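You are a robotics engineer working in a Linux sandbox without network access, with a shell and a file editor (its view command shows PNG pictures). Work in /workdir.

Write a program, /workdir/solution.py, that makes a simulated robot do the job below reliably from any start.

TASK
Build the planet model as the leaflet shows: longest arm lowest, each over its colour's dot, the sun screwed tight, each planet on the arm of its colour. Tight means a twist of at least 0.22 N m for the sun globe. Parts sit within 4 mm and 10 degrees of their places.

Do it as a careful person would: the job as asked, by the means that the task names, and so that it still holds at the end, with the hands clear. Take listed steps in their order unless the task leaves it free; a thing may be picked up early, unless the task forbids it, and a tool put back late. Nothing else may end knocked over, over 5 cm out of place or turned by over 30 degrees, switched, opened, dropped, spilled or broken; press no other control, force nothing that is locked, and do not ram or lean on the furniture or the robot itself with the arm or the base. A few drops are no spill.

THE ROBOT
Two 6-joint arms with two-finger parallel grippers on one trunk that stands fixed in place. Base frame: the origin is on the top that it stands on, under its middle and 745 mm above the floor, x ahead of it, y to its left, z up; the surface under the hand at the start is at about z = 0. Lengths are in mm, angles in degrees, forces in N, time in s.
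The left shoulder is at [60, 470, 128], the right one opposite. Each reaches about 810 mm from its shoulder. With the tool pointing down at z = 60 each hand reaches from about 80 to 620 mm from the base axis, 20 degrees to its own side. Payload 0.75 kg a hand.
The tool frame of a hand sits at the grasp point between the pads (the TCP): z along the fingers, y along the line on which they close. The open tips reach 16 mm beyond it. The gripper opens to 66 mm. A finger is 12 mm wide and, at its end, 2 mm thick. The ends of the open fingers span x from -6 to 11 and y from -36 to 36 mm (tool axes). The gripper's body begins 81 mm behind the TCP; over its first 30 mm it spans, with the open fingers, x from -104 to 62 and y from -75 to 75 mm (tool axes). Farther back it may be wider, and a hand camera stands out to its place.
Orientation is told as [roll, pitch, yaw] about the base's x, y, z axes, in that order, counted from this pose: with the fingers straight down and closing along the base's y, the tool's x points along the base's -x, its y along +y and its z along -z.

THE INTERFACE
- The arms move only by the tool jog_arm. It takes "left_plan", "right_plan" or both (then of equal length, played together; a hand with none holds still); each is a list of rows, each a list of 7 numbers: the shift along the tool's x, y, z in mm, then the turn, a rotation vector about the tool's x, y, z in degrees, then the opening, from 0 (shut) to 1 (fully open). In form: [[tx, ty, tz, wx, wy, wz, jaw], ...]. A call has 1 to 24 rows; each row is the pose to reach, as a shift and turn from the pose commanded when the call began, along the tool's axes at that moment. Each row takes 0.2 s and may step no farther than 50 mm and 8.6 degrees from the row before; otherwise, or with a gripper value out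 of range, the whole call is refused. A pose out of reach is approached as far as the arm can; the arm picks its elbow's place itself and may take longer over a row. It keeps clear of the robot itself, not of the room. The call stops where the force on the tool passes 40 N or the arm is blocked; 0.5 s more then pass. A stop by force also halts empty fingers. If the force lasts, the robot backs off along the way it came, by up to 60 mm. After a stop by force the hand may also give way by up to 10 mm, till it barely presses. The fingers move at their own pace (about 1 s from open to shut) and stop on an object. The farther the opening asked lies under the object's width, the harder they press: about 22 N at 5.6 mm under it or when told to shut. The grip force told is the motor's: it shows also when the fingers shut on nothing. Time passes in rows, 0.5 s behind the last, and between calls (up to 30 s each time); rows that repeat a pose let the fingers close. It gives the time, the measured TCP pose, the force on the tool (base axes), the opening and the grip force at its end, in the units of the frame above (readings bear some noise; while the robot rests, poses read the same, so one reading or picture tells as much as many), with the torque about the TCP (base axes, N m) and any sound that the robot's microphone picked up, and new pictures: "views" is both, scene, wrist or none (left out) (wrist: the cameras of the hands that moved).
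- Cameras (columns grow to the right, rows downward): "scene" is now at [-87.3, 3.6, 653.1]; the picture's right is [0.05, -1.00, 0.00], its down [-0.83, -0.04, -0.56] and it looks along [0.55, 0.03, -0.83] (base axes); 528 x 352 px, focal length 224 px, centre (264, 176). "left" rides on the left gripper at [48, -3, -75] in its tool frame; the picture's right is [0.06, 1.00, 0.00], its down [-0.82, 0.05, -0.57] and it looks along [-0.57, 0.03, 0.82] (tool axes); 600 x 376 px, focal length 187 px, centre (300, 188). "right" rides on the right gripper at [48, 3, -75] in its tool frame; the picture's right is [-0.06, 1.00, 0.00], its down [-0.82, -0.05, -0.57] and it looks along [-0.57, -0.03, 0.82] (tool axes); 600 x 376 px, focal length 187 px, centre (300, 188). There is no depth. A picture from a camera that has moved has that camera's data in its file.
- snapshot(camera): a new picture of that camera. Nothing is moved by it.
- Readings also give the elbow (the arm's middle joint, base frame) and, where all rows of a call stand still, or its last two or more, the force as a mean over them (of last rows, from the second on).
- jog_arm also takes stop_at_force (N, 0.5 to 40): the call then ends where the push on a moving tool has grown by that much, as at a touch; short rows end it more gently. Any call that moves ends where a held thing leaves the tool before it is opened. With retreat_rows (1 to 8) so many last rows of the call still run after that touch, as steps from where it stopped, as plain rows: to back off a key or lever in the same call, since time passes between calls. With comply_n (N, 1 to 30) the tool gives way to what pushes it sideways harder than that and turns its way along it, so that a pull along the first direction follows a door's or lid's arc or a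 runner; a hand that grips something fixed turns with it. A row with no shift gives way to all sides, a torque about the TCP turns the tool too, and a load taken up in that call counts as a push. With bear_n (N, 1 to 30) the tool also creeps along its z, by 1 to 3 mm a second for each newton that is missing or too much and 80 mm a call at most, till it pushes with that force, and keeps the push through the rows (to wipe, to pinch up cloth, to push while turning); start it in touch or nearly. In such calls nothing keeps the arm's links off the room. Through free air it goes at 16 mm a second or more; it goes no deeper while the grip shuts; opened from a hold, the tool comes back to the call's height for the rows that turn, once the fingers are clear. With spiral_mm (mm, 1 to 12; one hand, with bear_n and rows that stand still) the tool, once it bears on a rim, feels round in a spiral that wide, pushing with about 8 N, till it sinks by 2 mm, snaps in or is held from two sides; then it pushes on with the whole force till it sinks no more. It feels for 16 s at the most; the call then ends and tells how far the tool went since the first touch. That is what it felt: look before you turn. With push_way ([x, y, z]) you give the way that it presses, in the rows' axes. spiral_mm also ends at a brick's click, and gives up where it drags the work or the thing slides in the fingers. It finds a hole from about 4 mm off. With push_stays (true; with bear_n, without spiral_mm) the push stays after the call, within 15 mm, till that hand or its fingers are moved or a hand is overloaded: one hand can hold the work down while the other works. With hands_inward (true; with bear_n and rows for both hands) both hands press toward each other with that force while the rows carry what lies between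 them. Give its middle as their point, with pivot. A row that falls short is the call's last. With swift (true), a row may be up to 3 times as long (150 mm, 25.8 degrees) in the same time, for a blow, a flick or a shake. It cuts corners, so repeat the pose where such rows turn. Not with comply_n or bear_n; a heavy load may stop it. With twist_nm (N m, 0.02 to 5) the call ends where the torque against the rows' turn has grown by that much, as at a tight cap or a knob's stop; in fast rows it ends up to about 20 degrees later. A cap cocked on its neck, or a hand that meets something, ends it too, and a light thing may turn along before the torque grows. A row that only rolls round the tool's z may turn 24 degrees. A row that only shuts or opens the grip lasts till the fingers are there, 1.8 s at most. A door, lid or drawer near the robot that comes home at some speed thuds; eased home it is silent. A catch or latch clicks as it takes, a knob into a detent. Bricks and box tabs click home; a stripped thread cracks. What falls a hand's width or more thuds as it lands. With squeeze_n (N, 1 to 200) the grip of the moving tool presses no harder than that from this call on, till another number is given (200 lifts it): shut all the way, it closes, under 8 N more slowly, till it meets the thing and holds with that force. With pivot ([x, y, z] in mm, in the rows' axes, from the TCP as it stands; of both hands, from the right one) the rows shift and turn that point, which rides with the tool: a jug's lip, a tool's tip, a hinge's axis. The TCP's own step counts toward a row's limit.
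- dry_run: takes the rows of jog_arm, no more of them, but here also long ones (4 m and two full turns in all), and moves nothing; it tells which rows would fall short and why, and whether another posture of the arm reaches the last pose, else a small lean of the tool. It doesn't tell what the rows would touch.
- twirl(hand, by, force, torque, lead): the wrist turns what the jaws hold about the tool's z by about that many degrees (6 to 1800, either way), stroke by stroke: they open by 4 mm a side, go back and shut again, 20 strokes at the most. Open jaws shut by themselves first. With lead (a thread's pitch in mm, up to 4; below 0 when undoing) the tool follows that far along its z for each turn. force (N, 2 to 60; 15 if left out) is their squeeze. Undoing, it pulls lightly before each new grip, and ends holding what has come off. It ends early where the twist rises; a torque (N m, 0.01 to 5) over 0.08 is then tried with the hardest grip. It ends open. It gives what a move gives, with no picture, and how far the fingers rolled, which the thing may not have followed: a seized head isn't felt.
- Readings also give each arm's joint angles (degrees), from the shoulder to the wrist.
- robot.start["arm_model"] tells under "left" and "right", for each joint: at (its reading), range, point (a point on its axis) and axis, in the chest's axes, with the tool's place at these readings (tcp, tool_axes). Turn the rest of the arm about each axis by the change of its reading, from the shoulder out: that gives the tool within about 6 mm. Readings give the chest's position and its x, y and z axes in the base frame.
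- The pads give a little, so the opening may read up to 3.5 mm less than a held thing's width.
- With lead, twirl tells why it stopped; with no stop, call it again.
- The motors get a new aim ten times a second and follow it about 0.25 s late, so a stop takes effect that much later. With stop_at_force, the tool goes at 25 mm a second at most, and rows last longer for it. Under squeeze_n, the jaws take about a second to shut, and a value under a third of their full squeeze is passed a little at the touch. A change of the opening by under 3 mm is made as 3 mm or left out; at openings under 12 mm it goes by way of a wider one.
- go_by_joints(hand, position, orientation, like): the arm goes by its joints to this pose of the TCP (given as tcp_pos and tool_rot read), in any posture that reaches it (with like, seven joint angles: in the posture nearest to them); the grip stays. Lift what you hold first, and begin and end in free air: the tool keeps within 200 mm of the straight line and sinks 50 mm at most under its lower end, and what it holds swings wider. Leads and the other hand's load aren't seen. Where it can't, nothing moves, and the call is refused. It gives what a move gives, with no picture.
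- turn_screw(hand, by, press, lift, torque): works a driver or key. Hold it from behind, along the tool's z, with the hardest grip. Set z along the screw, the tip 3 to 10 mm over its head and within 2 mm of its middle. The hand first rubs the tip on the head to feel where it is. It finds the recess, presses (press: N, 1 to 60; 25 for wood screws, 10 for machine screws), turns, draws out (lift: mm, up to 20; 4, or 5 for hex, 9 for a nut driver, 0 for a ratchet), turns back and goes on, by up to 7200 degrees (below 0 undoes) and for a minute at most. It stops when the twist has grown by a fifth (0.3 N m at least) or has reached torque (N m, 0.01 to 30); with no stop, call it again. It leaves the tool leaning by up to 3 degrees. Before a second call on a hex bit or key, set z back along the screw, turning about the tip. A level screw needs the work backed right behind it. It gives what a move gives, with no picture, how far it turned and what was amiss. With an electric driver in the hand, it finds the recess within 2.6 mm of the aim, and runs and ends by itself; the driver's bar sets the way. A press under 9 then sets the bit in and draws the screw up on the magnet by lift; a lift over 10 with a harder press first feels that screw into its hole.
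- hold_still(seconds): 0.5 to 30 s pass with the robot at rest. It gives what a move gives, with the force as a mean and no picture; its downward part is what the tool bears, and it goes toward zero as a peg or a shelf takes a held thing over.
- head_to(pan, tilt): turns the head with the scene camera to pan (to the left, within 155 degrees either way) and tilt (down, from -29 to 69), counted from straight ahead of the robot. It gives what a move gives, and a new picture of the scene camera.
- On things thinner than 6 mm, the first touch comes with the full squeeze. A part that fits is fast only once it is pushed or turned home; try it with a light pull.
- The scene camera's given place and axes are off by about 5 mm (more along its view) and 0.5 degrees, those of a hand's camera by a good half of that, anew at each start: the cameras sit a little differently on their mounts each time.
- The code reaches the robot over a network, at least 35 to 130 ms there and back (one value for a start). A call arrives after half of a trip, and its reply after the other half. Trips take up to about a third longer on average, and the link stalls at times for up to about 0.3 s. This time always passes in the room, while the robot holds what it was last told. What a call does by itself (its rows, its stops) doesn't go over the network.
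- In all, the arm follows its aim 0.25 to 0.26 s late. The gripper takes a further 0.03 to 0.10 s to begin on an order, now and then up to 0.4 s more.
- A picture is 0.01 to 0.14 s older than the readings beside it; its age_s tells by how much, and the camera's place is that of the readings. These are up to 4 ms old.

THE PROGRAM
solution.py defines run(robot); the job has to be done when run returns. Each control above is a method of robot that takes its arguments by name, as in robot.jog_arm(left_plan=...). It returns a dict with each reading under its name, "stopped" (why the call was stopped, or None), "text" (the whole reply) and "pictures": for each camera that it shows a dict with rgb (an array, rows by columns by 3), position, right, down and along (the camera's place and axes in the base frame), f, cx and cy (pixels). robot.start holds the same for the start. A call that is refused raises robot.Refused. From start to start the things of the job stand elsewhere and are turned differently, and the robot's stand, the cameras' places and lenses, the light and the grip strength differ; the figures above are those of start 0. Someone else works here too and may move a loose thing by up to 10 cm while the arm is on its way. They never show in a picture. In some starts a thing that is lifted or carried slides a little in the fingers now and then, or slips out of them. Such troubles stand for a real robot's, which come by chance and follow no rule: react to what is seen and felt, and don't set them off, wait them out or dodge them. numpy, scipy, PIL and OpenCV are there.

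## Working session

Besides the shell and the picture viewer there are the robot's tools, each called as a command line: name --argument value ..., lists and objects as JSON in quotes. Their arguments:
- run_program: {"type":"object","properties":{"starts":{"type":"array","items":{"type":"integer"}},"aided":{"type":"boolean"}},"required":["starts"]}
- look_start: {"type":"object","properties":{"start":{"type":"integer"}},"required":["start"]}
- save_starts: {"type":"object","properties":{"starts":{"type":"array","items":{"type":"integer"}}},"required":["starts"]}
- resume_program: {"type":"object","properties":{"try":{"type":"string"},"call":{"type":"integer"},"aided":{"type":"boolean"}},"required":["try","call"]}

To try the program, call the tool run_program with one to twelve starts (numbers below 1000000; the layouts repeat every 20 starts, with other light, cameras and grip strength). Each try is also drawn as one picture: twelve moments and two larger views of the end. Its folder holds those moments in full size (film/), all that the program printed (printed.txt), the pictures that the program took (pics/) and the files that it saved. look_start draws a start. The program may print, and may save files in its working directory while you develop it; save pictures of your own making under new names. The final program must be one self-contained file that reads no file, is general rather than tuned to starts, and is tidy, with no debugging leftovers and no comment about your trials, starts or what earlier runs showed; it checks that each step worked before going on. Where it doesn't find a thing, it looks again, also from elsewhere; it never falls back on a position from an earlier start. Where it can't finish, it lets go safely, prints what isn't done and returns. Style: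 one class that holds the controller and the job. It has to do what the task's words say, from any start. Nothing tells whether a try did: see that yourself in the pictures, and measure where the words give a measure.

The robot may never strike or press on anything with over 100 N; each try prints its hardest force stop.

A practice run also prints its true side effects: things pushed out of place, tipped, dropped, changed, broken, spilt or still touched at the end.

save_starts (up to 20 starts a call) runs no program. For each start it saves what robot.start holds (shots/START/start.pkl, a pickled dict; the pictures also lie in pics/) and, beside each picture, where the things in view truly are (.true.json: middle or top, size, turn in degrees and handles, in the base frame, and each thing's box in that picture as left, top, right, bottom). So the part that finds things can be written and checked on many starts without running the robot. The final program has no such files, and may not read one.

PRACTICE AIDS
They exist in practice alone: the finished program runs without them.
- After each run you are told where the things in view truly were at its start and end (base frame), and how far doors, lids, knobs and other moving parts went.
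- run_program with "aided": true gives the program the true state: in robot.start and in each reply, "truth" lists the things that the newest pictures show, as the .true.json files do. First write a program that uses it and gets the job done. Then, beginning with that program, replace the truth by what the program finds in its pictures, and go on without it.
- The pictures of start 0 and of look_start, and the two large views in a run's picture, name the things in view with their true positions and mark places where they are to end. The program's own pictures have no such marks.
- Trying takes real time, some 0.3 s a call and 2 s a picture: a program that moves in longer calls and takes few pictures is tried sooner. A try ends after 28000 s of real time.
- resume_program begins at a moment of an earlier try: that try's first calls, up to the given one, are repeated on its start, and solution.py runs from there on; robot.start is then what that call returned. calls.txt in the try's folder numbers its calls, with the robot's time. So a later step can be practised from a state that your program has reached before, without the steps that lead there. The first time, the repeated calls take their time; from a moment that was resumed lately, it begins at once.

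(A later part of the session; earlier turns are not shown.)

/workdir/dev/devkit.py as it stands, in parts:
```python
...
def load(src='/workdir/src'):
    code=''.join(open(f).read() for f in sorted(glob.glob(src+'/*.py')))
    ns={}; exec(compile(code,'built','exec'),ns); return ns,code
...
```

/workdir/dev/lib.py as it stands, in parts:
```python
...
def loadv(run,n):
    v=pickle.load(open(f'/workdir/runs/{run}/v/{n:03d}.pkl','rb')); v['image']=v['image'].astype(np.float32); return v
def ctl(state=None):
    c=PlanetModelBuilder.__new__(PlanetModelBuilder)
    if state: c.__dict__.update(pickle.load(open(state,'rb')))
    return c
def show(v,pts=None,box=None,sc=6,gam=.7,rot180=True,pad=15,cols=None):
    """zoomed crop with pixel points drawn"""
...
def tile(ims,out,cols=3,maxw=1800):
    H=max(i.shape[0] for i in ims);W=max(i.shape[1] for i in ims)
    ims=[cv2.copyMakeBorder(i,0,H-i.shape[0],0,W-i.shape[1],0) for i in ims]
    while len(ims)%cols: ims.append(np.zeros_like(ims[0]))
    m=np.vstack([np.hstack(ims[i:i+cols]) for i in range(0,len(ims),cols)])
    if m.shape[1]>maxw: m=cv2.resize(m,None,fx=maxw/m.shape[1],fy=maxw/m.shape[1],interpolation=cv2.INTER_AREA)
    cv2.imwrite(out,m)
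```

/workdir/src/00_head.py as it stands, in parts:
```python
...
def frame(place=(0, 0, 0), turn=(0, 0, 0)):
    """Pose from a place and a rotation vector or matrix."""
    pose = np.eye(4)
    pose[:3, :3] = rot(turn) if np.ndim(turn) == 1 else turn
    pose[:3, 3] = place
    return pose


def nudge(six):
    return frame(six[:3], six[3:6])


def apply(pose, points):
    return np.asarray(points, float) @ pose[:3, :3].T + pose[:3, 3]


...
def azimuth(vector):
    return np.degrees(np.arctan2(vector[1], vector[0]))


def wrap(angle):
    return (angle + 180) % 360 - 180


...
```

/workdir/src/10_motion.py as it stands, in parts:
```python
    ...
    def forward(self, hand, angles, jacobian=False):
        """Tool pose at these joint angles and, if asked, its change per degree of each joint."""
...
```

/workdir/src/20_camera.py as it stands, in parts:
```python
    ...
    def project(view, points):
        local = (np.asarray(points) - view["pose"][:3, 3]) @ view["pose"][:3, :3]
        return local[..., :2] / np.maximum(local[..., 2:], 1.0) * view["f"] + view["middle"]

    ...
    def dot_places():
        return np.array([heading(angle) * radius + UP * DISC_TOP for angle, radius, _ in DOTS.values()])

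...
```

run_program --starts '[0,2,3,5,9,10,12,13,14,16,18,19]' --aided true

```text
start 0: the program ran to its end; ended at 164 s after 61 calls; force stops 0; side effects: none; picture: runs/012_start0/film.png
truly, at the start (base frame, mm): planet model base middle [354.0, 97.0, 60.0], turned -38.0 degrees; purple planet arm middle [302.0, 352.0, 55.0], turned 1.0 degrees; neptune globe middle [364.0, -173.0, 27.0], turned 107.0 degrees; teal planet arm middle [292.0, 468.0, 50.0], turned 1.0 degrees; uranus globe middle [183.0, -440.0, 10.0], turned -36.0 degrees; yellow planet arm middle [286.0, 294.0, 44.0], turned 1.0 degrees; saturn globe middle [340.0, -265.0, 33.0], turned 180.0 degrees; orange planet arm middle [277.0, 410.0, 39.0], turned 1.0 degrees; jupiter globe middle [422.0, -147.0, 34.0], turned 142.0 degrees; red planet arm middle [443.0, 412.0, 33.0], turned -179.0 degrees; mars globe middle [255.0, -298.0, 23.0], turned -67.0 degrees; blue planet arm middle [451.0, 296.0, 28.0], turned -179.0 degrees; earth globe middle [340.0, -345.0, 27.0], turned 180.0 degrees; white planet arm middle [455.0, 470.0, 22.0], turned -179.0 degrees; venus globe middle [191.0, -185.0, 25.0], turned 175.0 degrees; grey planet arm middle [463.0, 354.0, 17.0], turned -179.0 degrees
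truly, at the end (base frame, mm): planet model base middle [354.0, 97.0, 60.0], turned -38.0 degrees; purple planet arm middle [302.0, 352.0, 55.0], turned 1.0 degrees; neptune globe middle [364.0, -173.0, 27.0], turned 107.0 degrees; teal planet arm middle [292.0, 468.0, 50.0], turned 1.0 degrees; uranus globe middle [183.0, -440.0, 10.0], turned -36.0 degrees; yellow planet arm middle [286.0, 294.0, 44.0], turned 1.0 degrees; saturn globe middle [340.0, -265.0, 33.0], turned 180.0 degrees; orange planet arm middle [277.0, 410.0, 39.0], turned 1.0 degrees; jupiter globe middle [422.0, -147.0, 34.0], turned 142.0 degrees; red planet arm middle [443.0, 412.0, 33.0], turned -179.0 degrees; mars globe middle [255.0, -298.0, 23.0], turned -67.0 degrees; blue planet arm middle [451.0, 296.0, 28.0], turned -179.0 degrees; earth globe middle [340.0, -345.0, 27.0], turned 180.0 degrees; white planet arm middle [455.0, 470.0, 22.0], turned -179.0 degrees; venus globe middle [191.0, -185.0, 25.0], turned 175.0 degrees; grey planet arm middle [463.0, 354.0, 17.0], turned -179.0 degrees

start 2: the program crashed; ended at 122 s after 45 calls; force stops 0; side effects: none; picture: runs/012_start2/film.png
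truly, at the start (base frame, mm): planet model base middle [311.0, -67.0, 60.0], turned 73.0 degrees; purple planet arm middle [263.0, 249.0, 55.0], turned -4.0 degrees; neptune globe middle [360.0, -309.0, 27.0], turned -7.0 degrees; teal planet arm middle [224.0, 377.0, 50.0], turned -7.0 degrees; uranus globe middle [165.0, -393.0, 20.0], turned 112.0 degrees; yellow planet arm middle [192.0, 200.0, 44.0], turned 172.0 degrees; saturn globe middle [340.0, -365.0, 33.0], turned 180.0 degrees; orange planet arm middle [243.0, 308.0, 39.0], turned -4.0 degrees; jupiter globe middle [440.0, -234.0, 26.0], turned -79.0 degrees; red planet arm middle [341.0, 155.0, 34.0], turned 104.0 degrees; mars globe middle [175.0, -272.0, 7.0], turned 78.0 degrees; blue planet arm middle [436.0, 150.0, 29.0], turned 45.0 degrees; earth globe middle [494.0, -331.0, 17.0], turned -15.0 degrees; white planet arm middle [426.0, 355.0, 22.0], turned 176.0 degrees; venus globe middle [200.0, -318.0, 25.0], turned -64.0 degrees; grey planet arm middle [425.0, 239.0, 17.0], turned 176.0 degrees
truly, at the end (base frame, mm): planet model base middle [311.0, -67.0, 60.0], turned 73.0 degrees; purple planet arm middle [263.0, 249.0, 55.0], turned -4.0 degrees; neptune globe middle [360.0, -309.0, 27.0], turned -7.0 degrees; teal planet arm middle [224.0, 377.0, 50.0], turned -7.0 degrees; uranus globe middle [165.0, -393.0, 20.0], turned 112.0 degrees; yellow planet arm middle [192.0, 200.0, 44.0], turned 172.0 degrees; saturn globe middle [340.0, -365.0, 33.0], turned 180.0 degrees; orange planet arm middle [243.0, 308.0, 39.0], turned -4.0 degrees; jupiter globe middle [440.0, -234.0, 26.0], turned -79.0 degrees; red planet arm middle [341.0, 155.0, 34.0], turned 104.0 degrees; mars globe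 middle [175.0, -272.0, 7.0], turned 78.0 degrees; blue planet arm middle [436.0, 150.0, 29.0], turned 45.0 degrees; earth globe middle [494.0, -331.0, 17.0], turned -15.0 degrees; white planet arm middle [426.0, 355.0, 22.0], turned 176.0 degrees; venus globe middle [200.0, -318.0, 25.0], turned -64.0 degrees; grey planet arm middle [425.0, 239.0, 17.0], turned 176.0 degrees
Traceback (most recent call last):
  File "solution.py", line 23, in run
    c.travel(h,frame(UP*60)@Q); c.glide(h,Q,25,look=True); c.glide(h,P,20,look=True); c.glide(h,frame(UP*60)@P,25); c.note('hover',t['name']); break
    ~~~~~~~~^^^^^^^^^^^^^^^^^^
  File "built", line 220, in travel
Trouble: the left hand can't reach [412.  66. 190.]

start 3: the program ran to its end; ended at 164 s after 59 calls; force stops 0; side effects: none; picture: runs/012_start3/film.png
truly, at the start (base frame, mm): planet model base middle [282.0, 113.0, 60.0], turned 89.0 degrees; purple planet arm middle [285.0, 346.0, 55.0], turned 0.0 degrees; neptune globe middle [331.0, -331.0, 27.0], turned 70.0 degrees; teal planet arm middle [277.0, 462.0, 50.0], turned 0.0 degrees; uranus globe middle [274.0, -167.0, 28.0], turned -123.0 degrees; yellow planet arm middle [118.0, 299.0, 36.0], turned 122.0 degrees; saturn globe middle [340.0, -265.0, 33.0], turned 180.0 degrees; orange planet arm middle [261.0, 404.0, 39.0], turned 0.0 degrees; jupiter globe middle [427.0, -215.0, 34.0], turned -77.0 degrees; red planet arm middle [427.0, 404.0, 33.0], turned 180.0 degrees; mars globe middle [174.0, -301.0, 15.0], turned 3.0 degrees; blue planet arm middle [476.0, 258.0, 29.0], turned 122.0 degrees; earth globe middle [376.0, -199.0, 25.0], turned -87.0 degrees; white planet arm middle [440.0, 462.0, 22.0], turned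 180.0 degrees; venus globe middle [274.0, -260.0, 25.0], turned -114.0 degrees; grey planet arm middle [447.0, 346.0, 17.0], turned 180.0 degrees
truly, at the end (base frame, mm): planet model base middle [282.0, 113.0, 60.0], turned 89.0 degrees; purple planet arm middle [285.0, 346.0, 55.0], turned 0.0 degrees; neptune globe middle [331.0, -331.0, 27.0], turned 70.0 degrees; teal planet arm middle [277.0, 462.0, 50.0], turned 0.0 degrees; uranus globe middle [236.0, -238.0, 26.0], turned 99.0 degrees; yellow planet arm middle [118.0, 299.0, 36.0], turned 122.0 degrees; saturn globe middle [340.0, -265.0, 33.0], turned 180.0 degrees; orange planet arm middle [261.0, 404.0, 39.0], turned 0.0 degrees; jupiter globe middle [427.0, -215.0, 34.0], turned -77.0 degrees; red planet arm middle [427.0, 404.0, 33.0], turned 180.0 degrees; mars globe middle [174.0, -301.0, 15.0], turned 3.0 degrees; blue planet arm middle [476.0, 258.0, 29.0], turned 122.0 degrees; earth globe middle [376.0, -199.0, 25.0], turned -87.0 degrees; white planet arm middle [440.0, 462.0, 22.0], turned 180.0 degrees; venus globe middle [274.0, -260.0, 25.0], turned -114.0 degrees; grey planet arm middle [447.0, 346.0, 17.0], turned 180.0 degrees

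start 5: the program ran to its end; ended at 161 s after 59 calls; force stops 0; side effects: none; picture: runs/012_start5/film.png
truly, at the start (base frame, mm): planet model base middle [266.0, 121.0, 60.0], turned -116.0 degrees; purple planet arm middle [277.0, 426.0, 55.0], turned -2.0 degrees; neptune globe middle [440.0, -215.0, 29.0], turned 180.0 degrees; teal planet arm middle [274.0, 542.0, 50.0], turned -2.0 degrees; uranus globe middle [146.0, -215.0, 20.0], turned -24.0 degrees; yellow planet arm middle [258.0, 369.0, 44.0], turned -2.0 degrees; saturn globe middle [340.0, -215.0, 33.0], turned 180.0 degrees; orange planet arm middle [255.0, 485.0, 39.0], turned -2.0 degrees; jupiter globe middle [428.0, -86.0, 26.0], turned -2.0 degrees; red planet arm middle [421.0, 478.0, 33.0], turned 178.0 degrees; mars globe middle [144.0, -293.0, 15.0], turned -41.0 degrees; blue planet arm middle [395.0, 361.0, 28.0], turned -19.0 degrees; earth globe middle [340.0, -295.0, 27.0], turned 180.0 degrees; white planet arm middle [437.0, 535.0, 22.0], turned 178.0 degrees; venus globe middle [215.0, -314.0, 25.0], turned -129.0 degrees; grey planet arm middle [438.0, 419.0, 17.0], turned 178.0 degrees
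truly, at the end (base frame, mm): planet model base middle [266.0, 121.0, 60.0], turned -116.0 degrees; purple planet arm middle [277.0, 426.0, 55.0], turned -2.0 degrees; neptune globe middle [440.0, -215.0, 29.0], turned 180.0 degrees; teal planet arm middle [274.0, 542.0, 50.0], turned -2.0 degrees; uranus globe middle [146.0, -215.0, 20.0], turned -24.0 degrees; yellow planet arm middle [258.0, 369.0, 44.0], turned -2.0 degrees; saturn globe middle [340.0, -215.0, 33.0], turned 180.0 degrees; orange planet arm middle [255.0, 485.0, 39.0], turned -2.0 degrees; jupiter globe middle [428.0, -86.0, 26.0], turned -2.0 degrees; red planet arm middle [421.0, 478.0, 33.0], turned 178.0 degrees; mars globe middle [144.0, -293.0, 15.0], turned -41.0 degrees; blue planet arm middle [395.0, 361.0, 28.0], turned -19.0 degrees; earth globe middle [340.0, -295.0, 27.0], turned 180.0 degrees; white planet arm middle [437.0, 535.0, 22.0], turned 178.0 degrees; venus globe middle [215.0, -314.0, 25.0], turned -129.0 degrees; grey planet arm middle [438.0, 419.0, 17.0], turned 178.0 degrees

start 9: the program ran to its end; ended at 164 s after 60 calls; force stops 0; side effects: none; picture: runs/012_start9/film.png
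truly, at the start (base frame, mm): planet model base middle [244.0, -44.0, 60.0], turned -78.0 degrees; purple planet arm middle [104.0, 316.0, 47.0], turned -119.0 degrees; neptune globe middle [390.0, -293.0, 27.0], turned 61.0 degrees; teal planet arm middle [277.0, 362.0, 50.0], turned 0.0 degrees; uranus globe middle [181.0, -400.0, 20.0], turned 15.0 degrees; yellow planet arm middle [269.0, 188.0, 44.0], turned 0.0 degrees; saturn globe middle [369.0, -227.0, 23.0], turned -87.0 degrees; orange planet arm middle [254.0, 262.0, 39.0], turned -153.0 degrees; jupiter globe middle [487.0, -285.0, 34.0], turned -149.0 degrees; red planet arm middle [427.0, 304.0, 33.0], turned 180.0 degrees; mars globe middle [295.0, -470.0, 23.0], turned 84.0 degrees; blue planet arm middle [441.0, 158.0, 29.0], turned 124.0 degrees; earth globe middle [434.0, -323.0, 25.0], turned 6.0 degrees; white planet arm middle [440.0, 362.0, 22.0], turned 180.0 degrees; venus globe middle [261.0, -345.0, 25.0], turned 73.0 degrees; grey planet arm middle [447.0, 246.0, 17.0], turned 180.0 degrees
truly, at the end (base frame, mm): planet model base middle [244.0, -44.0, 60.0], turned -78.0 degrees; purple planet arm middle [104.0, 316.0, 47.0], turned -119.0 degrees; neptune globe middle [390.0, -293.0, 27.0], turned 61.0 degrees; teal planet arm middle [277.0, 362.0, 50.0], turned 0.0 degrees; uranus globe middle [181.0, -400.0, 20.0], turned 15.0 degrees; yellow planet arm middle [269.0, 188.0, 44.0], turned 0.0 degrees; saturn globe middle [369.0, -227.0, 23.0], turned -87.0 degrees; orange planet arm middle [254.0, 262.0, 39.0], turned -153.0 degrees; jupiter globe middle [487.0, -285.0, 34.0], turned -149.0 degrees; red planet arm middle [427.0, 304.0, 33.0], turned 180.0 degrees; mars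 globe middle [295.0, -470.0, 23.0], turned 84.0 degrees; blue planet arm middle [441.0, 158.0, 29.0], turned 124.0 degrees; earth globe middle [434.0, -323.0, 25.0], turned 6.0 degrees; white planet arm middle [440.0, 362.0, 22.0], turned 180.0 degrees; venus globe middle [261.0, -345.0, 25.0], turned 73.0 degrees; grey planet arm middle [447.0, 246.0, 17.0], turned 180.0 degrees

start 10: the program ran to its end; ended at 161 s after 60 calls; force stops 0; side effects: none; picture: runs/012_start10/film.png
truly, at the start (base frame, mm): planet model base middle [351.0, 14.0, 60.0], turned -104.0 degrees; purple planet arm middle [272.0, 274.0, 55.0], turned 1.0 degrees; neptune globe middle [380.0, -268.0, 27.0], turned 4.0 degrees; teal planet arm middle [117.0, 321.0, 10.0], turned -90.0 degrees; uranus globe middle [170.0, -306.0, 20.0], turned -13.0 degrees; yellow planet arm middle [257.0, 216.0, 44.0], turned 1.0 degrees; saturn globe middle [340.0, -365.0, 33.0], turned 180.0 degrees; orange planet arm middle [247.0, 332.0, 39.0], turned 1.0 degrees; jupiter globe middle [456.0, -303.0, 34.0], turned 63.0 degrees; red planet arm middle [413.0, 334.0, 33.0], turned -179.0 degrees; mars globe middle [164.0, -373.0, 15.0], turned 22.0 degrees; blue planet arm middle [421.0, 218.0, 28.0], turned -179.0 degrees; earth globe middle [340.0, -445.0, 27.0], turned 180.0 degrees; white planet arm middle [426.0, 392.0, 22.0], turned -179.0 degrees; venus globe middle [266.0, -325.0, 25.0], turned 169.0 degrees; grey planet arm middle [434.0, 276.0, 17.0], turned -179.0 degrees
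truly, at the end (base frame, mm): planet model base middle [351.0, 14.0, 60.0], turned -104.0 degrees; purple planet arm middle [272.0, 274.0, 55.0], turned 1.0 degrees; neptune globe middle [380.0, -268.0, 27.0], turned 4.0 degrees; teal planet arm middle [117.0, 321.0, 10.0], turned -90.0 degrees; uranus globe middle [170.0, -306.0, 20.0], turned -13.0 degrees; yellow planet arm middle [257.0, 216.0, 44.0], turned 1.0 degrees; saturn globe middle [340.0, -365.0, 33.0], turned 180.0 degrees; orange planet arm middle [247.0, 332.0, 39.0], turned 1.0 degrees; jupiter globe middle [456.0, -303.0, 34.0], turned 63.0 degrees; red planet arm middle [413.0, 334.0, 33.0], turned -179.0 degrees; mars globe middle [164.0, -373.0, 15.0], turned 22.0 degrees; blue planet arm middle [421.0, 218.0, 28.0], turned -179.0 degrees; earth globe middle [340.0, -445.0, 27.0], turned 180.0 degrees; white planet arm middle [426.0, 392.0, 22.0], turned -179.0 degrees; venus globe middle [266.0, -325.0, 25.0], turned 169.0 degrees; grey planet arm middle [434.0, 276.0, 17.0], turned -179.0 degrees

start 12: the program ran to its end; ended at 156 s after 59 calls; force stops 0; side effects: none; picture: runs/012_start12/film.png
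truly, at the start (base frame, mm): planet model base middle [244.0, 8.0, 60.0], turned -92.0 degrees; purple planet arm middle [305.0, 299.0, 55.0], turned 1.0 degrees; neptune globe middle [500.0, -180.0, 19.0], turned 163.0 degrees; teal planet arm middle [296.0, 415.0, 50.0], turned 1.0 degrees; uranus globe middle [224.0, -324.0, 28.0], turned 9.0 degrees; yellow planet arm middle [290.0, 241.0, 44.0], turned 1.0 degrees; saturn globe middle [340.0, -315.0, 33.0], turned 180.0 degrees; orange planet arm middle [280.0, 357.0, 39.0], turned 1.0 degrees; jupiter globe middle [487.0, -259.0, 34.0], turned 65.0 degrees; red planet arm middle [433.0, 182.0, 30.0], turned -37.0 degrees; mars globe middle [278.0, -303.0, 23.0], turned 112.0 degrees; blue planet arm middle [434.0, 259.0, 28.0], turned 179.0 degrees; earth globe middle [426.0, -220.0, 24.0], turned 144.0 degrees; white planet arm middle [459.0, 417.0, 22.0], turned -179.0 degrees; venus globe middle [262.0, -380.0, 25.0], turned 177.0 degrees; grey planet arm middle [467.0, 301.0, 17.0], turned -179.0 degrees
truly, at the end (base frame, mm): planet model base middle [244.0, 8.0, 60.0], turned -92.0 degrees; purple planet arm middle [305.0, 299.0, 55.0], turned 1.0 degrees; neptune globe middle [500.0, -180.0, 19.0], turned 163.0 degrees; teal planet arm middle [296.0, 415.0, 50.0], turned 1.0 degrees; uranus globe middle [224.0, -324.0, 28.0], turned 9.0 degrees; yellow planet arm middle [290.0, 241.0, 44.0], turned 1.0 degrees; saturn globe middle [340.0, -315.0, 33.0], turned 180.0 degrees; orange planet arm middle [280.0, 357.0, 39.0], turned 1.0 degrees; jupiter globe middle [487.0, -259.0, 34.0], turned 65.0 degrees; red planet arm middle [433.0, 182.0, 30.0], turned -37.0 degrees; mars globe middle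 [278.0, -303.0, 23.0], turned 112.0 degrees; blue planet arm middle [434.0, 259.0, 28.0], turned 179.0 degrees; earth globe middle [426.0, -220.0, 24.0], turned 144.0 degrees; white planet arm middle [459.0, 417.0, 22.0], turned -179.0 degrees; venus globe middle [262.0, -380.0, 25.0], turned 177.0 degrees; grey planet arm middle [467.0, 301.0, 17.0], turned -179.0 degrees

start 13: the program ran to its end; ended at 165 s after 61 calls; force stops 0; side effects: none; picture: runs/012_start13/film.png
truly, at the start (base frame, mm): planet model base middle [245.0, 75.0, 60.0], turned 168.0 degrees; purple planet arm middle [277.0, 344.0, 55.0], turned -3.0 degrees; neptune globe middle [383.0, -236.0, 27.0], turned -149.0 degrees; teal planet arm middle [275.0, 461.0, 50.0], turned -3.0 degrees; uranus globe middle [208.0, -375.0, 28.0], turned 55.0 degrees; yellow planet arm middle [258.0, 287.0, 44.0], turned -3.0 degrees; saturn globe middle [324.0, -132.0, 17.0], turned 170.0 degrees; orange planet arm middle [256.0, 404.0, 39.0], turned -3.0 degrees; jupiter globe middle [471.0, -194.0, 34.0], turned 154.0 degrees; red planet arm middle [422.0, 395.0, 33.0], turned 177.0 degrees; mars globe middle [245.0, -225.0, 23.0], turned 36.0 degrees; blue planet arm middle [414.0, 255.0, 28.0], turned -39.0 degrees; earth globe middle [340.0, -345.0, 27.0], turned 180.0 degrees; white planet arm middle [438.0, 452.0, 22.0], turned 177.0 degrees; venus globe middle [196.0, -184.0, 25.0], turned -159.0 degrees; grey planet arm middle [439.0, 336.0, 17.0], turned 177.0 degrees
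truly, at the end (base frame, mm): planet model base middle [245.0, 75.0, 60.0], turned 168.0 degrees; purple planet arm middle [277.0, 344.0, 55.0], turned -3.0 degrees; neptune globe middle [383.0, -236.0, 27.0], turned -149.0 degrees; teal planet arm middle [275.0, 461.0, 50.0], turned -3.0 degrees; uranus globe middle [208.0, -375.0, 28.0], turned 55.0 degrees; yellow planet arm middle [258.0, 287.0, 44.0], turned -3.0 degrees; saturn globe middle [324.0, -132.0, 17.0], turned 170.0 degrees; orange planet arm middle [256.0, 404.0, 39.0], turned -3.0 degrees; jupiter globe middle [471.0, -194.0, 34.0], turned 154.0 degrees; red planet arm middle [422.0, 395.0, 33.0], turned 177.0 degrees; mars globe middle [245.0, -225.0, 23.0], turned 36.0 degrees; blue planet arm middle [414.0, 255.0, 28.0], turned -39.0 degrees; earth globe middle [340.0, -345.0, 27.0], turned 180.0 degrees; white planet arm middle [438.0, 452.0, 22.0], turned 177.0 degrees; venus globe middle [196.0, -184.0, 25.0], turned -159.0 degrees; grey planet arm middle [439.0, 336.0, 17.0], turned 177.0 degrees

start 14: the program ran to its end; ended at 169 s after 61 calls; force stops 0; side effects: none; picture: runs/012_start14/film.png
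truly, at the start (base frame, mm): planet model base middle [292.0, 64.0, 60.0], turned -92.0 degrees; purple planet arm middle [284.0, 351.0, 55.0], turned 2.0 degrees; neptune globe middle [497.0, -164.0, 19.0], turned 170.0 degrees; teal planet arm middle [273.0, 467.0, 50.0], turned 2.0 degrees; uranus globe middle [168.0, -280.0, 20.0], turned 98.0 degrees; yellow planet arm middle [269.0, 293.0, 44.0], turned 2.0 degrees; saturn globe middle [340.0, -265.0, 33.0], turned 180.0 degrees; orange planet arm middle [258.0, 409.0, 39.0], turned 2.0 degrees; jupiter globe middle [437.0, -152.0, 22.0], turned 28.0 degrees; red planet arm middle [424.0, 413.0, 33.0], turned -178.0 degrees; mars globe middle [281.0, -389.0, 15.0], turned -87.0 degrees; blue planet arm middle [466.0, 256.0, 28.0], turned -46.0 degrees; earth globe middle [329.0, -321.0, 25.0], turned 26.0 degrees; white planet arm middle [436.0, 471.0, 22.0], turned -178.0 degrees; venus globe middle [155.0, -191.0, 17.0], turned 83.0 degrees; grey planet arm middle [445.0, 356.0, 17.0], turned -178.0 degrees
truly, at the end (base frame, mm): planet model base middle [292.0, 64.0, 60.0], turned -92.0 degrees; purple planet arm middle [284.0, 351.0, 55.0], turned 2.0 degrees; neptune globe middle [497.0, -164.0, 19.0], turned 170.0 degrees; teal planet arm middle [273.0, 467.0, 50.0], turned 2.0 degrees; uranus globe middle [168.0, -280.0, 20.0], turned 98.0 degrees; yellow planet arm middle [269.0, 293.0, 44.0], turned 2.0 degrees; saturn globe middle [340.0, -265.0, 33.0], turned 180.0 degrees; orange planet arm middle [258.0, 409.0, 39.0], turned 2.0 degrees; jupiter globe middle [437.0, -152.0, 22.0], turned 28.0 degrees; red planet arm middle [424.0, 413.0, 33.0], turned -178.0 degrees; mars globe middle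 [281.0, -389.0, 15.0], turned -87.0 degrees; blue planet arm middle [466.0, 256.0, 28.0], turned -46.0 degrees; earth globe middle [329.0, -321.0, 25.0], turned 26.0 degrees; white planet arm middle [436.0, 471.0, 22.0], turned -178.0 degrees; venus globe middle [155.0, -191.0, 17.0], turned 83.0 degrees; grey planet arm middle [445.0, 356.0, 17.0], turned -178.0 degrees

start 16: the program ran to its end; ended at 168 s after 62 calls; force stops 0; side effects: none; picture: runs/012_start16/film.png
truly, at the start (base frame, mm): planet model base middle [308.0, 67.0, 60.0], turned 65.0 degrees; purple planet arm middle [285.0, 359.0, 55.0], turned -3.0 degrees; neptune globe middle [450.0, -209.0, 27.0], turned -180.0 degrees; teal planet arm middle [283.0, 475.0, 50.0], turned -3.0 degrees; uranus globe middle [271.0, -193.0, 28.0], turned -45.0 degrees; yellow planet arm middle [103.0, 283.0, 36.0], turned -91.0 degrees; saturn globe middle [340.0, -265.0, 33.0], turned 180.0 degrees; orange planet arm middle [264.0, 418.0, 39.0], turned -3.0 degrees; jupiter globe middle [396.0, -162.0, 34.0], turned -45.0 degrees; red planet arm middle [430.0, 410.0, 33.0], turned 177.0 degrees; mars globe middle [148.0, -271.0, 15.0], turned -1.0 degrees; blue planet arm middle [362.0, 249.0, 22.0], turned 177.0 degrees; earth globe middle [395.0, -235.0, 25.0], turned 73.0 degrees; white planet arm middle [446.0, 468.0, 22.0], turned 177.0 degrees; venus globe middle [209.0, -288.0, 25.0], turned 135.0 degrees; grey planet arm middle [473.0, 266.0, 17.0], turned -175.0 degrees
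truly, at the end (base frame, mm): planet model base middle [308.0, 67.0, 60.0], turned 65.0 degrees; purple planet arm middle [285.0, 359.0, 55.0], turned -3.0 degrees; neptune globe middle [450.0, -209.0, 27.0], turned -180.0 degrees; teal planet arm middle [283.0, 475.0, 50.0], turned -3.0 degrees; uranus globe middle [271.0, -193.0, 28.0], turned -45.0 degrees; yellow planet arm middle [103.0, 283.0, 36.0], turned -91.0 degrees; saturn globe middle [340.0, -265.0, 33.0], turned 180.0 degrees; orange planet arm middle [264.0, 418.0, 39.0], turned -3.0 degrees; jupiter globe middle [396.0, -162.0, 34.0], turned -45.0 degrees; red planet arm middle [430.0, 410.0, 33.0], turned 177.0 degrees; mars globe middle [148.0, -271.0, 15.0], turned -1.0 degrees; blue planet arm middle [362.0, 249.0, 22.0], turned 177.0 degrees; earth globe middle [395.0, -235.0, 25.0], turned 73.0 degrees; white planet arm middle [446.0, 468.0, 22.0], turned 177.0 degrees; venus globe middle [209.0, -288.0, 25.0], turned 135.0 degrees; grey planet arm middle [473.0, 266.0, 17.0], turned -175.0 degrees

start 18: the program ran to its end; ended at 164 s after 61 calls; force stops 0; side effects: none; picture: runs/012_start18/film.png
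truly, at the start (base frame, mm): planet model base middle [352.0, 25.0, 60.0], turned -80.0 degrees; purple planet arm middle [275.0, 357.0, 55.0], turned 0.0 degrees; neptune globe middle [440.0, -265.0, 29.0], turned 180.0 degrees; teal planet arm middle [268.0, 473.0, 50.0], turned 0.0 degrees; uranus globe middle [299.0, -198.0, 28.0], turned -115.0 degrees; yellow planet arm middle [259.0, 299.0, 44.0], turned 0.0 degrees; saturn globe middle [340.0, -265.0, 33.0], turned 180.0 degrees; orange planet arm middle [252.0, 415.0, 39.0], turned 0.0 degrees; jupiter globe middle [413.0, -212.0, 34.0], turned -110.0 degrees; red planet arm middle [418.0, 414.0, 33.0], turned 180.0 degrees; mars globe middle [173.0, -324.0, 15.0], turned -74.0 degrees; blue planet arm middle [424.0, 298.0, 28.0], turned 180.0 degrees; earth globe middle [507.0, -225.0, 9.0], turned -135.0 degrees; white planet arm middle [431.0, 472.0, 22.0], turned 180.0 degrees; venus globe middle [277.0, -265.0, 25.0], turned -117.0 degrees; grey planet arm middle [437.0, 356.0, 17.0], turned 180.0 degrees
truly, at the end (base frame, mm): planet model base middle [355.0, 121.0, 60.0], turned -81.0 degrees; purple planet arm middle [275.0, 357.0, 55.0], turned 0.0 degrees; neptune globe middle [440.0, -265.0, 29.0], turned 180.0 degrees; teal planet arm middle [268.0, 473.0, 50.0], turned 0.0 degrees; uranus globe middle [299.0, -198.0, 28.0], turned -115.0 degrees; yellow planet arm middle [259.0, 299.0, 44.0], turned 0.0 degrees; saturn globe middle [340.0, -265.0, 33.0], turned 180.0 degrees; orange planet arm middle [252.0, 415.0, 39.0], turned 0.0 degrees; jupiter globe middle [413.0, -212.0, 34.0], turned -110.0 degrees; red planet arm middle [418.0, 414.0, 33.0], turned 180.0 degrees; mars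 globe middle [173.0, -324.0, 15.0], turned -74.0 degrees; blue planet arm middle [424.0, 298.0, 28.0], turned 180.0 degrees; earth globe middle [507.0, -225.0, 9.0], turned -135.0 degrees; white planet arm middle [431.0, 472.0, 22.0], turned 180.0 degrees; venus globe middle [277.0, -265.0, 25.0], turned -117.0 degrees; grey planet arm middle [437.0, 356.0, 17.0], turned 180.0 degrees

start 19: the program ran to its end; ended at 157 s after 59 calls; force stops 0; side effects: none; picture: runs/012_start19/film.png
truly, at the start (base frame, mm): planet model base middle [247.0, 99.0, 60.0], turned 59.0 degrees; purple planet arm middle [303.0, 409.0, 55.0], turned 1.0 degrees; neptune globe middle [440.0, -215.0, 29.0], turned 180.0 degrees; teal planet arm middle [293.0, 524.0, 50.0], turned 1.0 degrees; uranus globe middle [207.0, -228.0, 28.0], turned 144.0 degrees; yellow planet arm middle [288.0, 350.0, 44.0], turned 1.0 degrees; saturn globe middle [340.0, -215.0, 33.0], turned 180.0 degrees; orange planet arm middle [278.0, 466.0, 39.0], turned 1.0 degrees; jupiter globe middle [466.0, -91.0, 26.0], turned 7.0 degrees; red planet arm middle [445.0, 469.0, 33.0], turned -179.0 degrees; mars globe middle [241.0, -183.0, 23.0], turned 23.0 degrees; blue planet arm middle [453.0, 353.0, 28.0], turned -179.0 degrees; earth globe middle [332.0, -331.0, 25.0], turned 55.0 degrees; white planet arm middle [457.0, 527.0, 22.0], turned -179.0 degrees; venus globe middle [234.0, -352.0, 9.0], turned 33.0 degrees; grey planet arm middle [465.0, 411.0, 17.0], turned -179.0 degrees
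truly, at the end (base frame, mm): planet model base middle [247.0, 99.0, 60.0], turned 59.0 degrees; purple planet arm middle [303.0, 409.0, 55.0], turned 1.0 degrees; neptune globe middle [440.0, -215.0, 29.0], turned 180.0 degrees; teal planet arm middle [293.0, 524.0, 50.0], turned 1.0 degrees; uranus globe middle [207.0, -228.0, 28.0], turned 144.0 degrees; yellow planet arm middle [288.0, 350.0, 44.0], turned 1.0 degrees; saturn globe middle [340.0, -215.0, 33.0], turned 180.0 degrees; orange planet arm middle [278.0, 466.0, 39.0], turned 1.0 degrees; jupiter globe middle [466.0, -91.0, 26.0], turned 7.0 degrees; red planet arm middle [445.0, 469.0, 33.0], turned -179.0 degrees; mars globe middle [241.0, -183.0, 23.0], turned 23.0 degrees; blue planet arm middle [453.0, 353.0, 28.0], turned -179.0 degrees; earth globe middle [332.0, -331.0, 25.0], turned 55.0 degrees; white planet arm middle [457.0, 527.0, 22.0], turned -179.0 degrees; venus globe middle [234.0, -352.0, 9.0], turned 33.0 degrees; grey planet arm middle [465.0, 411.0, 17.0], turned -179.0 degrees
```

```bash
cd /workdir && cat > tmp/c1.py <<'E'
import sys; sys.path.insert(0,'/workdir/dev')
from lib import *
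for s in (0,3,5,9,10,12,13,14,16,18,19):
    c=ctl(f'/workdir/runs/012_start{s}/state_end.pkl')
    tb=[[t for t in loadv(f'012_start{s}',x['n'])['truth'] if t['name'].startswith('planet')][0] for x in c.sightings]
    print(s,''.join(x['camera'][0]+str(x['stand']) for x in c.sightings),c.base[:2,3]-tb[-1]['centre'][:2],round(wrap(azimuth(c.base[:3,0])-tb[-1]['yaw']),1),'moved' if tb[0]['centre']!=tb[-1]['centre'] else '',c.offset['left'],c.offset['right'],c.mount_error['left'][:3],c.mount_error['right'][:3])
E
python3 tmp/c1.py; grep -h "calibrated" runs/012_start*/log.txt | awk '{print $NF}' | tr '\n' ' '; tail -1 runs/012_start0/log.txt
```

```text
0 r0r0r0r0r0r0r0r0l0l0l0l0l0l0l0l0 [2.23 0.87] 0.7  [-0.86 -0.07  0.06  1.72 -0.17  2.64] [ 1.12 -0.04  0.11 -2.28 -2.34 -2.03] [ 4.18 -3.61 -5.32] [-0.32  0.6   5.22]
3 r0r0r0r0r0r0r0r0l0l0l0l0l0l0l0l0 [ 1.19 -0.34] 0.1  [-0.74 -0.49  0.59  1.34 -0.34  3.61] [ 1.34 -0.16 -0.58 -2.17 -1.54  2.39] [ 2.52  2.24 -0.11] [-2.66 -3.68  3.34]
5 r0r0r0r0r0r0r0r0l0l0l0l0l0l0l0l0 [-0.6   1.55] 0.4  [-1.74 -0.34  0.25  2.31  1.88 -0.91] [-0.81  0.3  -0.11  3.16 -0.62  3.17] [ 1.48 -1.45  0.77] [ 0.15 -1.09  3.88]
9 r0r0r0r0r0r0r0r0l0l0l0l0l0l0l0l0 [-2.4   1.77] 0.2  [-0.66  0.1   0.2   0.06  2.31 -3.09] [-1.19 -0.2  -0.04  3.3   1.15 -1.23] [ 0.08 -1.35 -3.18] [1.59 0.66 3.77]
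10 r0r0r0r0r0r0r0r0l0l0l0l0l0l0l0l0 [-4.62 -1.39] -0.2  [-0.48 -0.    0.1   1.59  1.03  1.41] [-0.73  0.08 -0.52  0.81  3.28  2.5 ] [ 1.66  0.43 -2.37] [-0.92  0.22  5.88]
12 r0r0r0r0r0r0l0l0l0l0l0l0l0l0 [-1.53 -0.46] 0.8  [-0.89  0.14  0.27  1.53  0.89 -1.53] [ 2.17  0.41 -0.36 -4.41 -1.39  1.69] [-0.65 -1.01 -3.26] [3.14 3.27 2.63]
13 r0r0r0r0r0l1l1l1l1l1l1l1l1 [11.45 -1.19] 0.3  [-0.06 -0.09 -0.02  0.62 -3.38 -2.03] [ 0.47  0.39  0.   -8.95  1.48  0.5 ] [-0.94 -2.15  4.93] [-2.2   0.46 -2.56]
14 r0r0r0r0r0r0r0r0l0l0l0l0l0l0l0l0 [ 4.91 -1.57] -0.4  [ 0.17  0.09  0.15  0.27 -2.07 -0.01] [-1.14 -0.1  -0.03  1.78  0.5  -0.38] [-0.37  3.35  4.15] [-2.1  -0.7   0.79]
16 r0r0r0r0r0r0l0l0l0l0l0l0l0l0 [ 8.68 -2.57] -0.7  [ 0.22  0.26 -0.22  0.54 -3.22  0.47] [-2.28 -0.12  0.12  3.81 -0.04 -2.39] [-0.56 -1.1   0.47] [ 1.17 -1.46 -0.73]
18 r0r0r1r1r1r1r1r1l1l1l1l1l1l1l1l1 [-5.41  1.3 ] 0.5 moved [-1.01 -0.34  0.25  1.63  2.37  1.44] [ 0.05 -0.6   0.88  1.1  -0.09  3.68] [-0.8  -0.99 -0.16] [-2.54 -0.29 -9.21]
19 r0r0r0r0r0r0r0r0l0l0l0l0l0l0l0l0 [0.03 0.55] -0.2  [ 0.36 -0.21  0.4  -0.78 -0.79 -3.24] [-0.43  0.03 -0.18  0.72  0.84 -1.83] [-0.7  -1.4   4.68] [ 2.05 -2.47  1.44]
0.08 0.08 0.07 0.08 0.05 0.07 0.06 0.07 0.07 0.09 0.04 0.07 0.08 0.09 0.07 0.06 0.12 0.11 0.11 0.09 0.07 0.08 0.08 0.11 [c61 v42 t164 w155] STATE end call 61
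```

```bash
cd /workdir && cat > tmp/c2.py <<'E'
import sys; sys.path.insert(0,'/workdir/dev')
from lib import *
def fit(c,h,S,TB,mode):
    ex={'A':0,'W':3,'L':3,'G':3,'S':3}[mode]
    spread=np.r_[3,2,2,5,5,5,3,3,3,.35,.35,.35,.3,.3,.5,[10]*ex]
    def m(v):
        o=[v/spread*.1]; e=v[15:]
        for s,T in zip(S,TB):
            B=frame([T['centre'][0]+v[12],T['centre'][1]+v[13],0],[0,0,T['yaw']+v[14]])
            q=s['angles']+v[:6]
            if mode=='G':
                p,J=c.forward(h,q,True); w=-np.degrees(J[2]+np.cross(J[3:].T,np.radians(-120*p[:3,2]))[:,2])/1000
                q=q+np.r_[0,e[0]*w[1],e[1]*w[2],e[2]*w[3],e[2]*w[4],0]
            P=c.forward(h,q)
            if mode=='W': P=frame(e)@P
            if mode=='L':
                Q=c.forward(h,np.r_[q[:5],0]); P=frame(Q[:3,:3]@e)@P
            if mode=='S':
                P=frame(rot([0,0,q[0]*c.chain[h][2][0,2]])@e)@P
            P=P@c.mount[h]@nudge(v[6:12])
            o.append((c.project({**s,'pose':P},apply(B,c.dot_places()[s['dots']]))-s['pixels']).ravel())
        return np.concatenate(o)
    f=least_squares(m,np.r_[c.offset[h],c.mount_error[h],0,0,0,np.zeros(ex)],loss='soft_l1',f_scale=.3,x_scale=spread)
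    return f.x,np.sqrt(np.mean(np.minimum(f.fun[len(spread):]**2,1)))
for s in (0,3,10,13,14,16,18):
    c=ctl(f'/workdir/runs/012_start{s}/state_end.pkl')
    for h in ('left','right'):
        S=[x for x in c.sightings if x['camera']==h]
        TB=[[t for t in loadv(f'012_start{s}',x['n'])['truth'] if t['name'].startswith('planet')][0] for x in S]
        if s==18 and h=='right': S,TB=S[2:],TB[2:]
        out=[]
        for mode in 'AWLSG':
            x,r=fit(c,h,S,TB,mode); out.append(f"{mode} {r:.3f} {np.round(x[15:],1)}")
            if mode=='L': xl=x
        print(s,h[0],np.round(xl[:6],1),' | '.join(out))
E
python3 tmp/c2.py
```

```text
0 l [-0.6  0.1  0.   1.8 -0.3  2.4] A 0.108 [] | W 0.108 [ 0.8  1.2 -0.2] | L 0.100 [ 1.5  0.7 -2.9] | S 0.103 [-0.7  0.8 -0.4] | G 0.107 [ 0.2 -0.2 -0.2]
0 r [ 1.3  0.   0.2 -2.4 -2.3 -2.1] A 0.115 [] | W 0.103 [-8.1  4.1 -3.1] | L 0.113 [0.6 0.7 2.5] | S 0.098 [ 0.1  1.1 -3.2] | G 0.099 [-0.   3.5  4.2]
3 l [-0.6 -0.5  0.6  1.5 -0.3  3.6] A 0.117 [] | W 0.115 [-0.2  1.1 -0.8] | L 0.111 [-0.4  1.1 -1.1] | S 0.112 [ 0.9  0.2 -0.4] | G 0.109 [-0.   1.   0.7]
3 r [ 1.5 -0.1 -0.6 -1.8 -1.6  2.1] A 0.204 [] | W 0.192 [-2.2  1.  -3.8] | L 0.174 [ 0.8 -3.1  4.1] | S 0.186 [-0.  -1.5 -4. ] | G 0.191 [ 0.9 -1.7  6.4]
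10 l [-1.  -0.1  0.2  1.6  1.   1.8] A 0.099 [] | W 0.097 [ 5.3  2.1 -0.8] | L 0.099 [-0.8 -0.4 -1.3] | S 0.096 [ 1.4 -0.7 -0.3] | G 0.098 [-0.3  0.8  0.4]
10 r [-1.1 -0.3 -0.3  1.   3.3  2.8] A 0.152 [] | W 0.152 [ 7.4 -1.  -0.4] | L 0.151 [-2.7 -1.2  6.5] | S 0.152 [ 3.2 -0.5  0.9] | G 0.150 [-0.7 -0.  -1.1]
13 l [ 1.5 -0.1 -0.   0.8 -3.5 -2.1] A 0.112 [] | W 0.110 [-8.4  2.8 -0.7] | L 0.105 [0.8 1.2 4.6] | S 0.111 [-0.6  0.5 -0.6] | G 0.112 [ 0.8 -0.1  1.5]
13 r [ 2.5 -0.2 -0.1 -8.9  2.  -0.3] A 0.101 [] | W 0.088 [0.5 6.9 2. ] | L 0.111 [-7.5  2.6  3.4] | S 0.101 [5.8 0.8 6.9] | G 0.102 [ -2.1   8.4 -18. ]
14 l [ 0.7  0.1  0.2  0.1 -2.2  0.2] A 0.122 [] | W 0.121 [-5.8  1.2 -0.5] | L 0.118 [ 0.8 -1.   1.2] | S 0.123 [-0.8 -0.5 -0.5] | G 0.117 [-0.2  0.8 -0.6]
14 r [-0.6 -0.1 -0.   1.9  0.4 -0.3] A 0.106 [] | W 0.102 [-0.2 -0.9 -1.3] | L 0.097 [ 0.6 -1.3  0.8] | S 0.087 [-1.7 -1.6 -1.5] | G 0.097 [ 0.1 -2.2  2.3]
16 l [ 1.2  0.3 -0.2  0.3 -3.4  0.8] A 0.115 [] | W 0.113 [-10.8   1.2   0.6] | L 0.105 [ 1.7 -1.5  0.3] | S 0.102 [-2.4 -1.9  0.2] | G 0.113 [ 0.4 -0.4 -1.4]
16 r [-1.3  0.   0.1  3.7 -0.3 -1.7] A 0.084 [] | W 0.079 [ 2.9 -3.8  0.3] | L 0.083 [ 2.6  0.  -0.9] | S 0.077 [-2.9 -0.3 -0.1] | G 0.076 [ 0.9 -6.2  6. ]
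18 l [-1.5 -0.5  0.2  1.8  2.6  1.8] A 0.101 [] | W 0.099 [10.4  3.2 -0.8] | L 0.093 [-2.1  1.3  1.2] | S 0.095 [ 3.2  0.9 -0.2] | G 0.093 [-1.  -0.7  1.5]
18 r [-0.4 -0.5  0.6  1.5 -0.   3.8] A 0.116 [] | W 0.114 [ 1.4 -2.   0.5] | L 0.078 [-0.7 -2.6 -6.1] | S 0.095 [ 0.4 -2.2 -0.5] | G 0.106 [ 0.7 -4.3  0.9]
```

```bash
cd /workdir && cat > tmp/c3.py <<'E'
import sys; sys.path.insert(0,'/workdir/dev')
from lib import *
def fit(c,h,S,TB):
    spread=np.r_[3,2,2,5,5,5,3,3,3,.35,.35,.35,.3,.3,.3,30,30,30]
    def m(v):
        o=[v/spread*.1]; e=v[15:]
        for s,T in zip(S,TB):
            B=frame([T['centre'][0]+v[12],T['centre'][1]+v[13],0],[0,0,T['yaw']+v[14]])
            P=frame(e)@c.forward(h,s['angles']+v[:6])@c.mount[h]@nudge(v[6:12])
            o.append((c.project({**s,'pose':P},apply(B,c.dot_places()[s['dots']]))-s['pixels']).ravel())
        return np.concatenate(o)
    f=least_squares(m,np.r_[c.offset[h],c.mount_error[h],0,0,0,0,0,0],loss='soft_l1',f_scale=.3,x_scale=spread)
    sd=np.sqrt(np.diag(inv(f.jac.T@f.jac)))*.1
    return f.x,np.sqrt(np.mean(np.minimum(f.fun[len(spread):]**2,1))),sd
for s in (0,3,5,9,10,12,13,14,16,18,19):
    c=ctl(f'/workdir/runs/012_start{s}/state_end.pkl'); st=pickle.load(open(f'/workdir/shots/{s}/start.pkl','rb'))
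    for h in ('left','right'):
        S=[x for x in c.sightings if x['camera']==h]
        TB=[[t for t in loadv(f'012_start{s}',x['n'])['truth'] if t['name'].startswith('planet')][0] for x in S]
        if s==18 and h=='right': S,TB=S[2:],TB[2:]
        x,r,sd=fit(c,h,S,TB); q0=np.array(st[h+'_joint angles'])[JOINTS]
        d0=(c.forward(h,q0+x[:6])-c.forward(h,q0))[:3,3]
        print(s,h[0],len(S),np.round(x[:6],1),np.round(x[6:9],1),f'{r:.3f}','W',np.round(x[15:],1),'start err',np.round(d0+x[15:],1))
print(sd)
E
python3 tmp/c3.py
```

```text
0 l 8 [-0.4 -0.1  0.   1.7 -0.1  2.5] [ 4.2 -3.8 -5.5] 0.108 W [ 0.9  1.3 -0.2] start err [ 2.4 -1.8  0.1]
0 r 8 [ 0.2 -0.2  0.1 -2.3 -2.1 -2.3] [-0.5  1.1  3.6] 0.103 W [-10.3   5.3  -3.1] start err [-2.1  1.2 -2.1]
3 l 8 [-0.6 -0.5  0.5  1.3 -0.3  3.7] [ 2.6  2.3 -0.2] 0.115 W [-0.2  1.  -0.8] start err [-0.2  2.2  1.5]
3 r 8 [ 1.2 -0.3 -0.8 -2.2 -1.3  2.4] [-2.8 -3.1  2.9] 0.192 W [-2.6  1.2 -3.8] start err [0.6 4.8 2.6]
5 l 8 [-0.9 -0.3  0.2  2.3  1.9 -0.5] [ 1.5 -1.4  1. ] 0.101 W [5.3 1.6 0. ] start err [-0.6 -3.8  1.6]
5 r 8 [-0.7  0.2 -0.1  3.2 -1.   3.6] [ 0.4 -1.5  6.7] 0.105 W [ 0.4 -4.3  1.7] start err [-1.5  2.9  0.9]
9 l 8 [ 0.3 -0.1  0.2  0.1  2.3 -2.4] [ 0.1 -1.2 -2.3] 0.084 W [10.6  2.  -0.9] start err [ 2.  -0.  -1.1]
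9 r 8 [-0.8 -0.3 -0.   3.3  1.1 -0.7] [1.6 0.9 4.4] 0.135 W [ 5.4 -3.7 -0. ] start err [-0.5  2.8  1.9]
10 l 8 [-0.3 -0.1  0.1  1.6  1.1  1.8] [ 1.5  0.5 -2.2] 0.097 W [ 6.3  2.7 -0.8] start err [ 2.3 -1.4 -0.5]
10 r 8 [-0.2 -0.  -0.5  0.8  3.2  2.9] [-0.9  0.3  6.5] 0.152 W [ 8.7 -1.8 -0.4] start err [-1.1 -5.6  2.5]
12 l 8 [-0.3  0.2  0.3  1.5  0.8 -1.7] [-0.6 -1.1 -3.2] 0.109 W [6. 2. 1.] start err [ 2.7  4.  -2.4]
12 r 6 [ 1.   0.4 -0.5 -4.3 -1.2  1.3] [3.2 3.4 2.5] 0.068 W [-7.9  4.7 -0.8] start err [ 2.3 -1.   0.1]
13 l 8 [ 0.3 -0.1 -0.1  0.6 -3.3 -2. ] [-1.  -2.1  4.9] 0.110 W [-9.1  2.5 -0.7] start err [ 2.3 -1.4  0.8]
13 r 5 [ 2.5  0.5  0.1 -9.   1.3  0.5] [-2.1  0.3 -2.3] 0.088 W [0.4 6.9 2. ] start err [  5.8 -10.    1.2]
14 l 8 [-0.   0.1  0.1  0.3 -2.   0.1] [-0.4  3.5  4.3] 0.121 W [-6.4  0.9 -0.5] start err [ 0.3  2.4 -1.5]
14 r 8 [-0.6 -0.2 -0.1  1.8  0.5 -0.2] [-2.  -0.6  1.1] 0.102 W [-0.2 -0.9 -1.3] start err [-4.   0.   0.1]
16 l 8 [-0.2  0.3 -0.2  0.5 -3.3  0.7] [-0.6 -1.1  0.6] 0.113 W [-11.9   0.5   0.6] start err [0.6 0.1 0. ]
16 r 6 [-0.8 -0.2  0.3  3.7 -0.3 -1.7] [ 1.3 -1.4 -0.6] 0.079 W [ 3.8 -4.2  0.3] start err [1.2 2.9 0.4]
18 l 8 [ 0.  -0.4  0.1  1.7  2.4  1.9] [-0.9 -0.9 -0.2] 0.099 W [11.5  4.1 -0.8] start err [1.4 8.4 1.9]
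18 r 6 [-0.2 -0.3  0.3  1.2  0.   3.9] [-2.3 -0.8 -8.3] 0.114 W [ 1.9 -2.2  0.5] start err [-0.6 -0.4  1. ]
19 l 8 [ 0.1 -0.2  0.3 -0.8 -0.7 -3.3] [-0.7 -1.4  4.7] 0.076 W [-1.5 -1.2 -0.6] start err [-1.4  0.8 -0.8]
19 r 8 [-0.2  0.  -0.2  0.7  0.8 -1.8] [ 2.1 -2.5  1.5] 0.112 W [ 2.6 -1.5 -0.1] start err [-0.1 -2.5  0.8]
[0.3  0.04 0.05 0.01 0.06 0.35 0.34 0.19 0.32 0.05 0.2  0.29 0.3  0.3  0.3  3.04 1.05 0.55]
```

```bash
cd /workdir && grep -h "SURVEY\|HOVER" runs/012_start0/log.txt; cat > tmp/s1.py <<'E'
import sys,re; sys.path.insert(0,'/workdir/dev')
from lib import *
def marks(run):
    d={}
    for l in open(f'/workdir/runs/{run}/log.txt'):
        m=re.match(r'\[c\d+ v(\d+).*\] (CAL|SURVEY|HOVER) (\w+)',l)
        if m: d[m[2],m[3]]=int(m[1])
    return d
if __name__=='__main__':
    ims=[]
    for s in (0,2,3,5,9,10,12,13,14,16,18,19):
        r=f'012_start{s}'; d=marks(r)
        v=loadv(r,d['SURVEY',sys.argv[1]]+int(sys.argv[2])); ims.append(show(v,box=[100,0,500,280],sc=1.125,gam=1))
    tile(ims,'/workdir/tmp/m1.png',4)
E
python3 tmp/s1.py right 5; cp tmp/m1.png tmp/m2.png; python3 tmp/s1.py left 2
```

```text
[c11 v9 t29 w28] SURVEY right
[c18 v15 t48 w47] HOVER right
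[c39 v29 t108 w104] SURVEY left
[c45 v35 t124 w120] HOVER left
```

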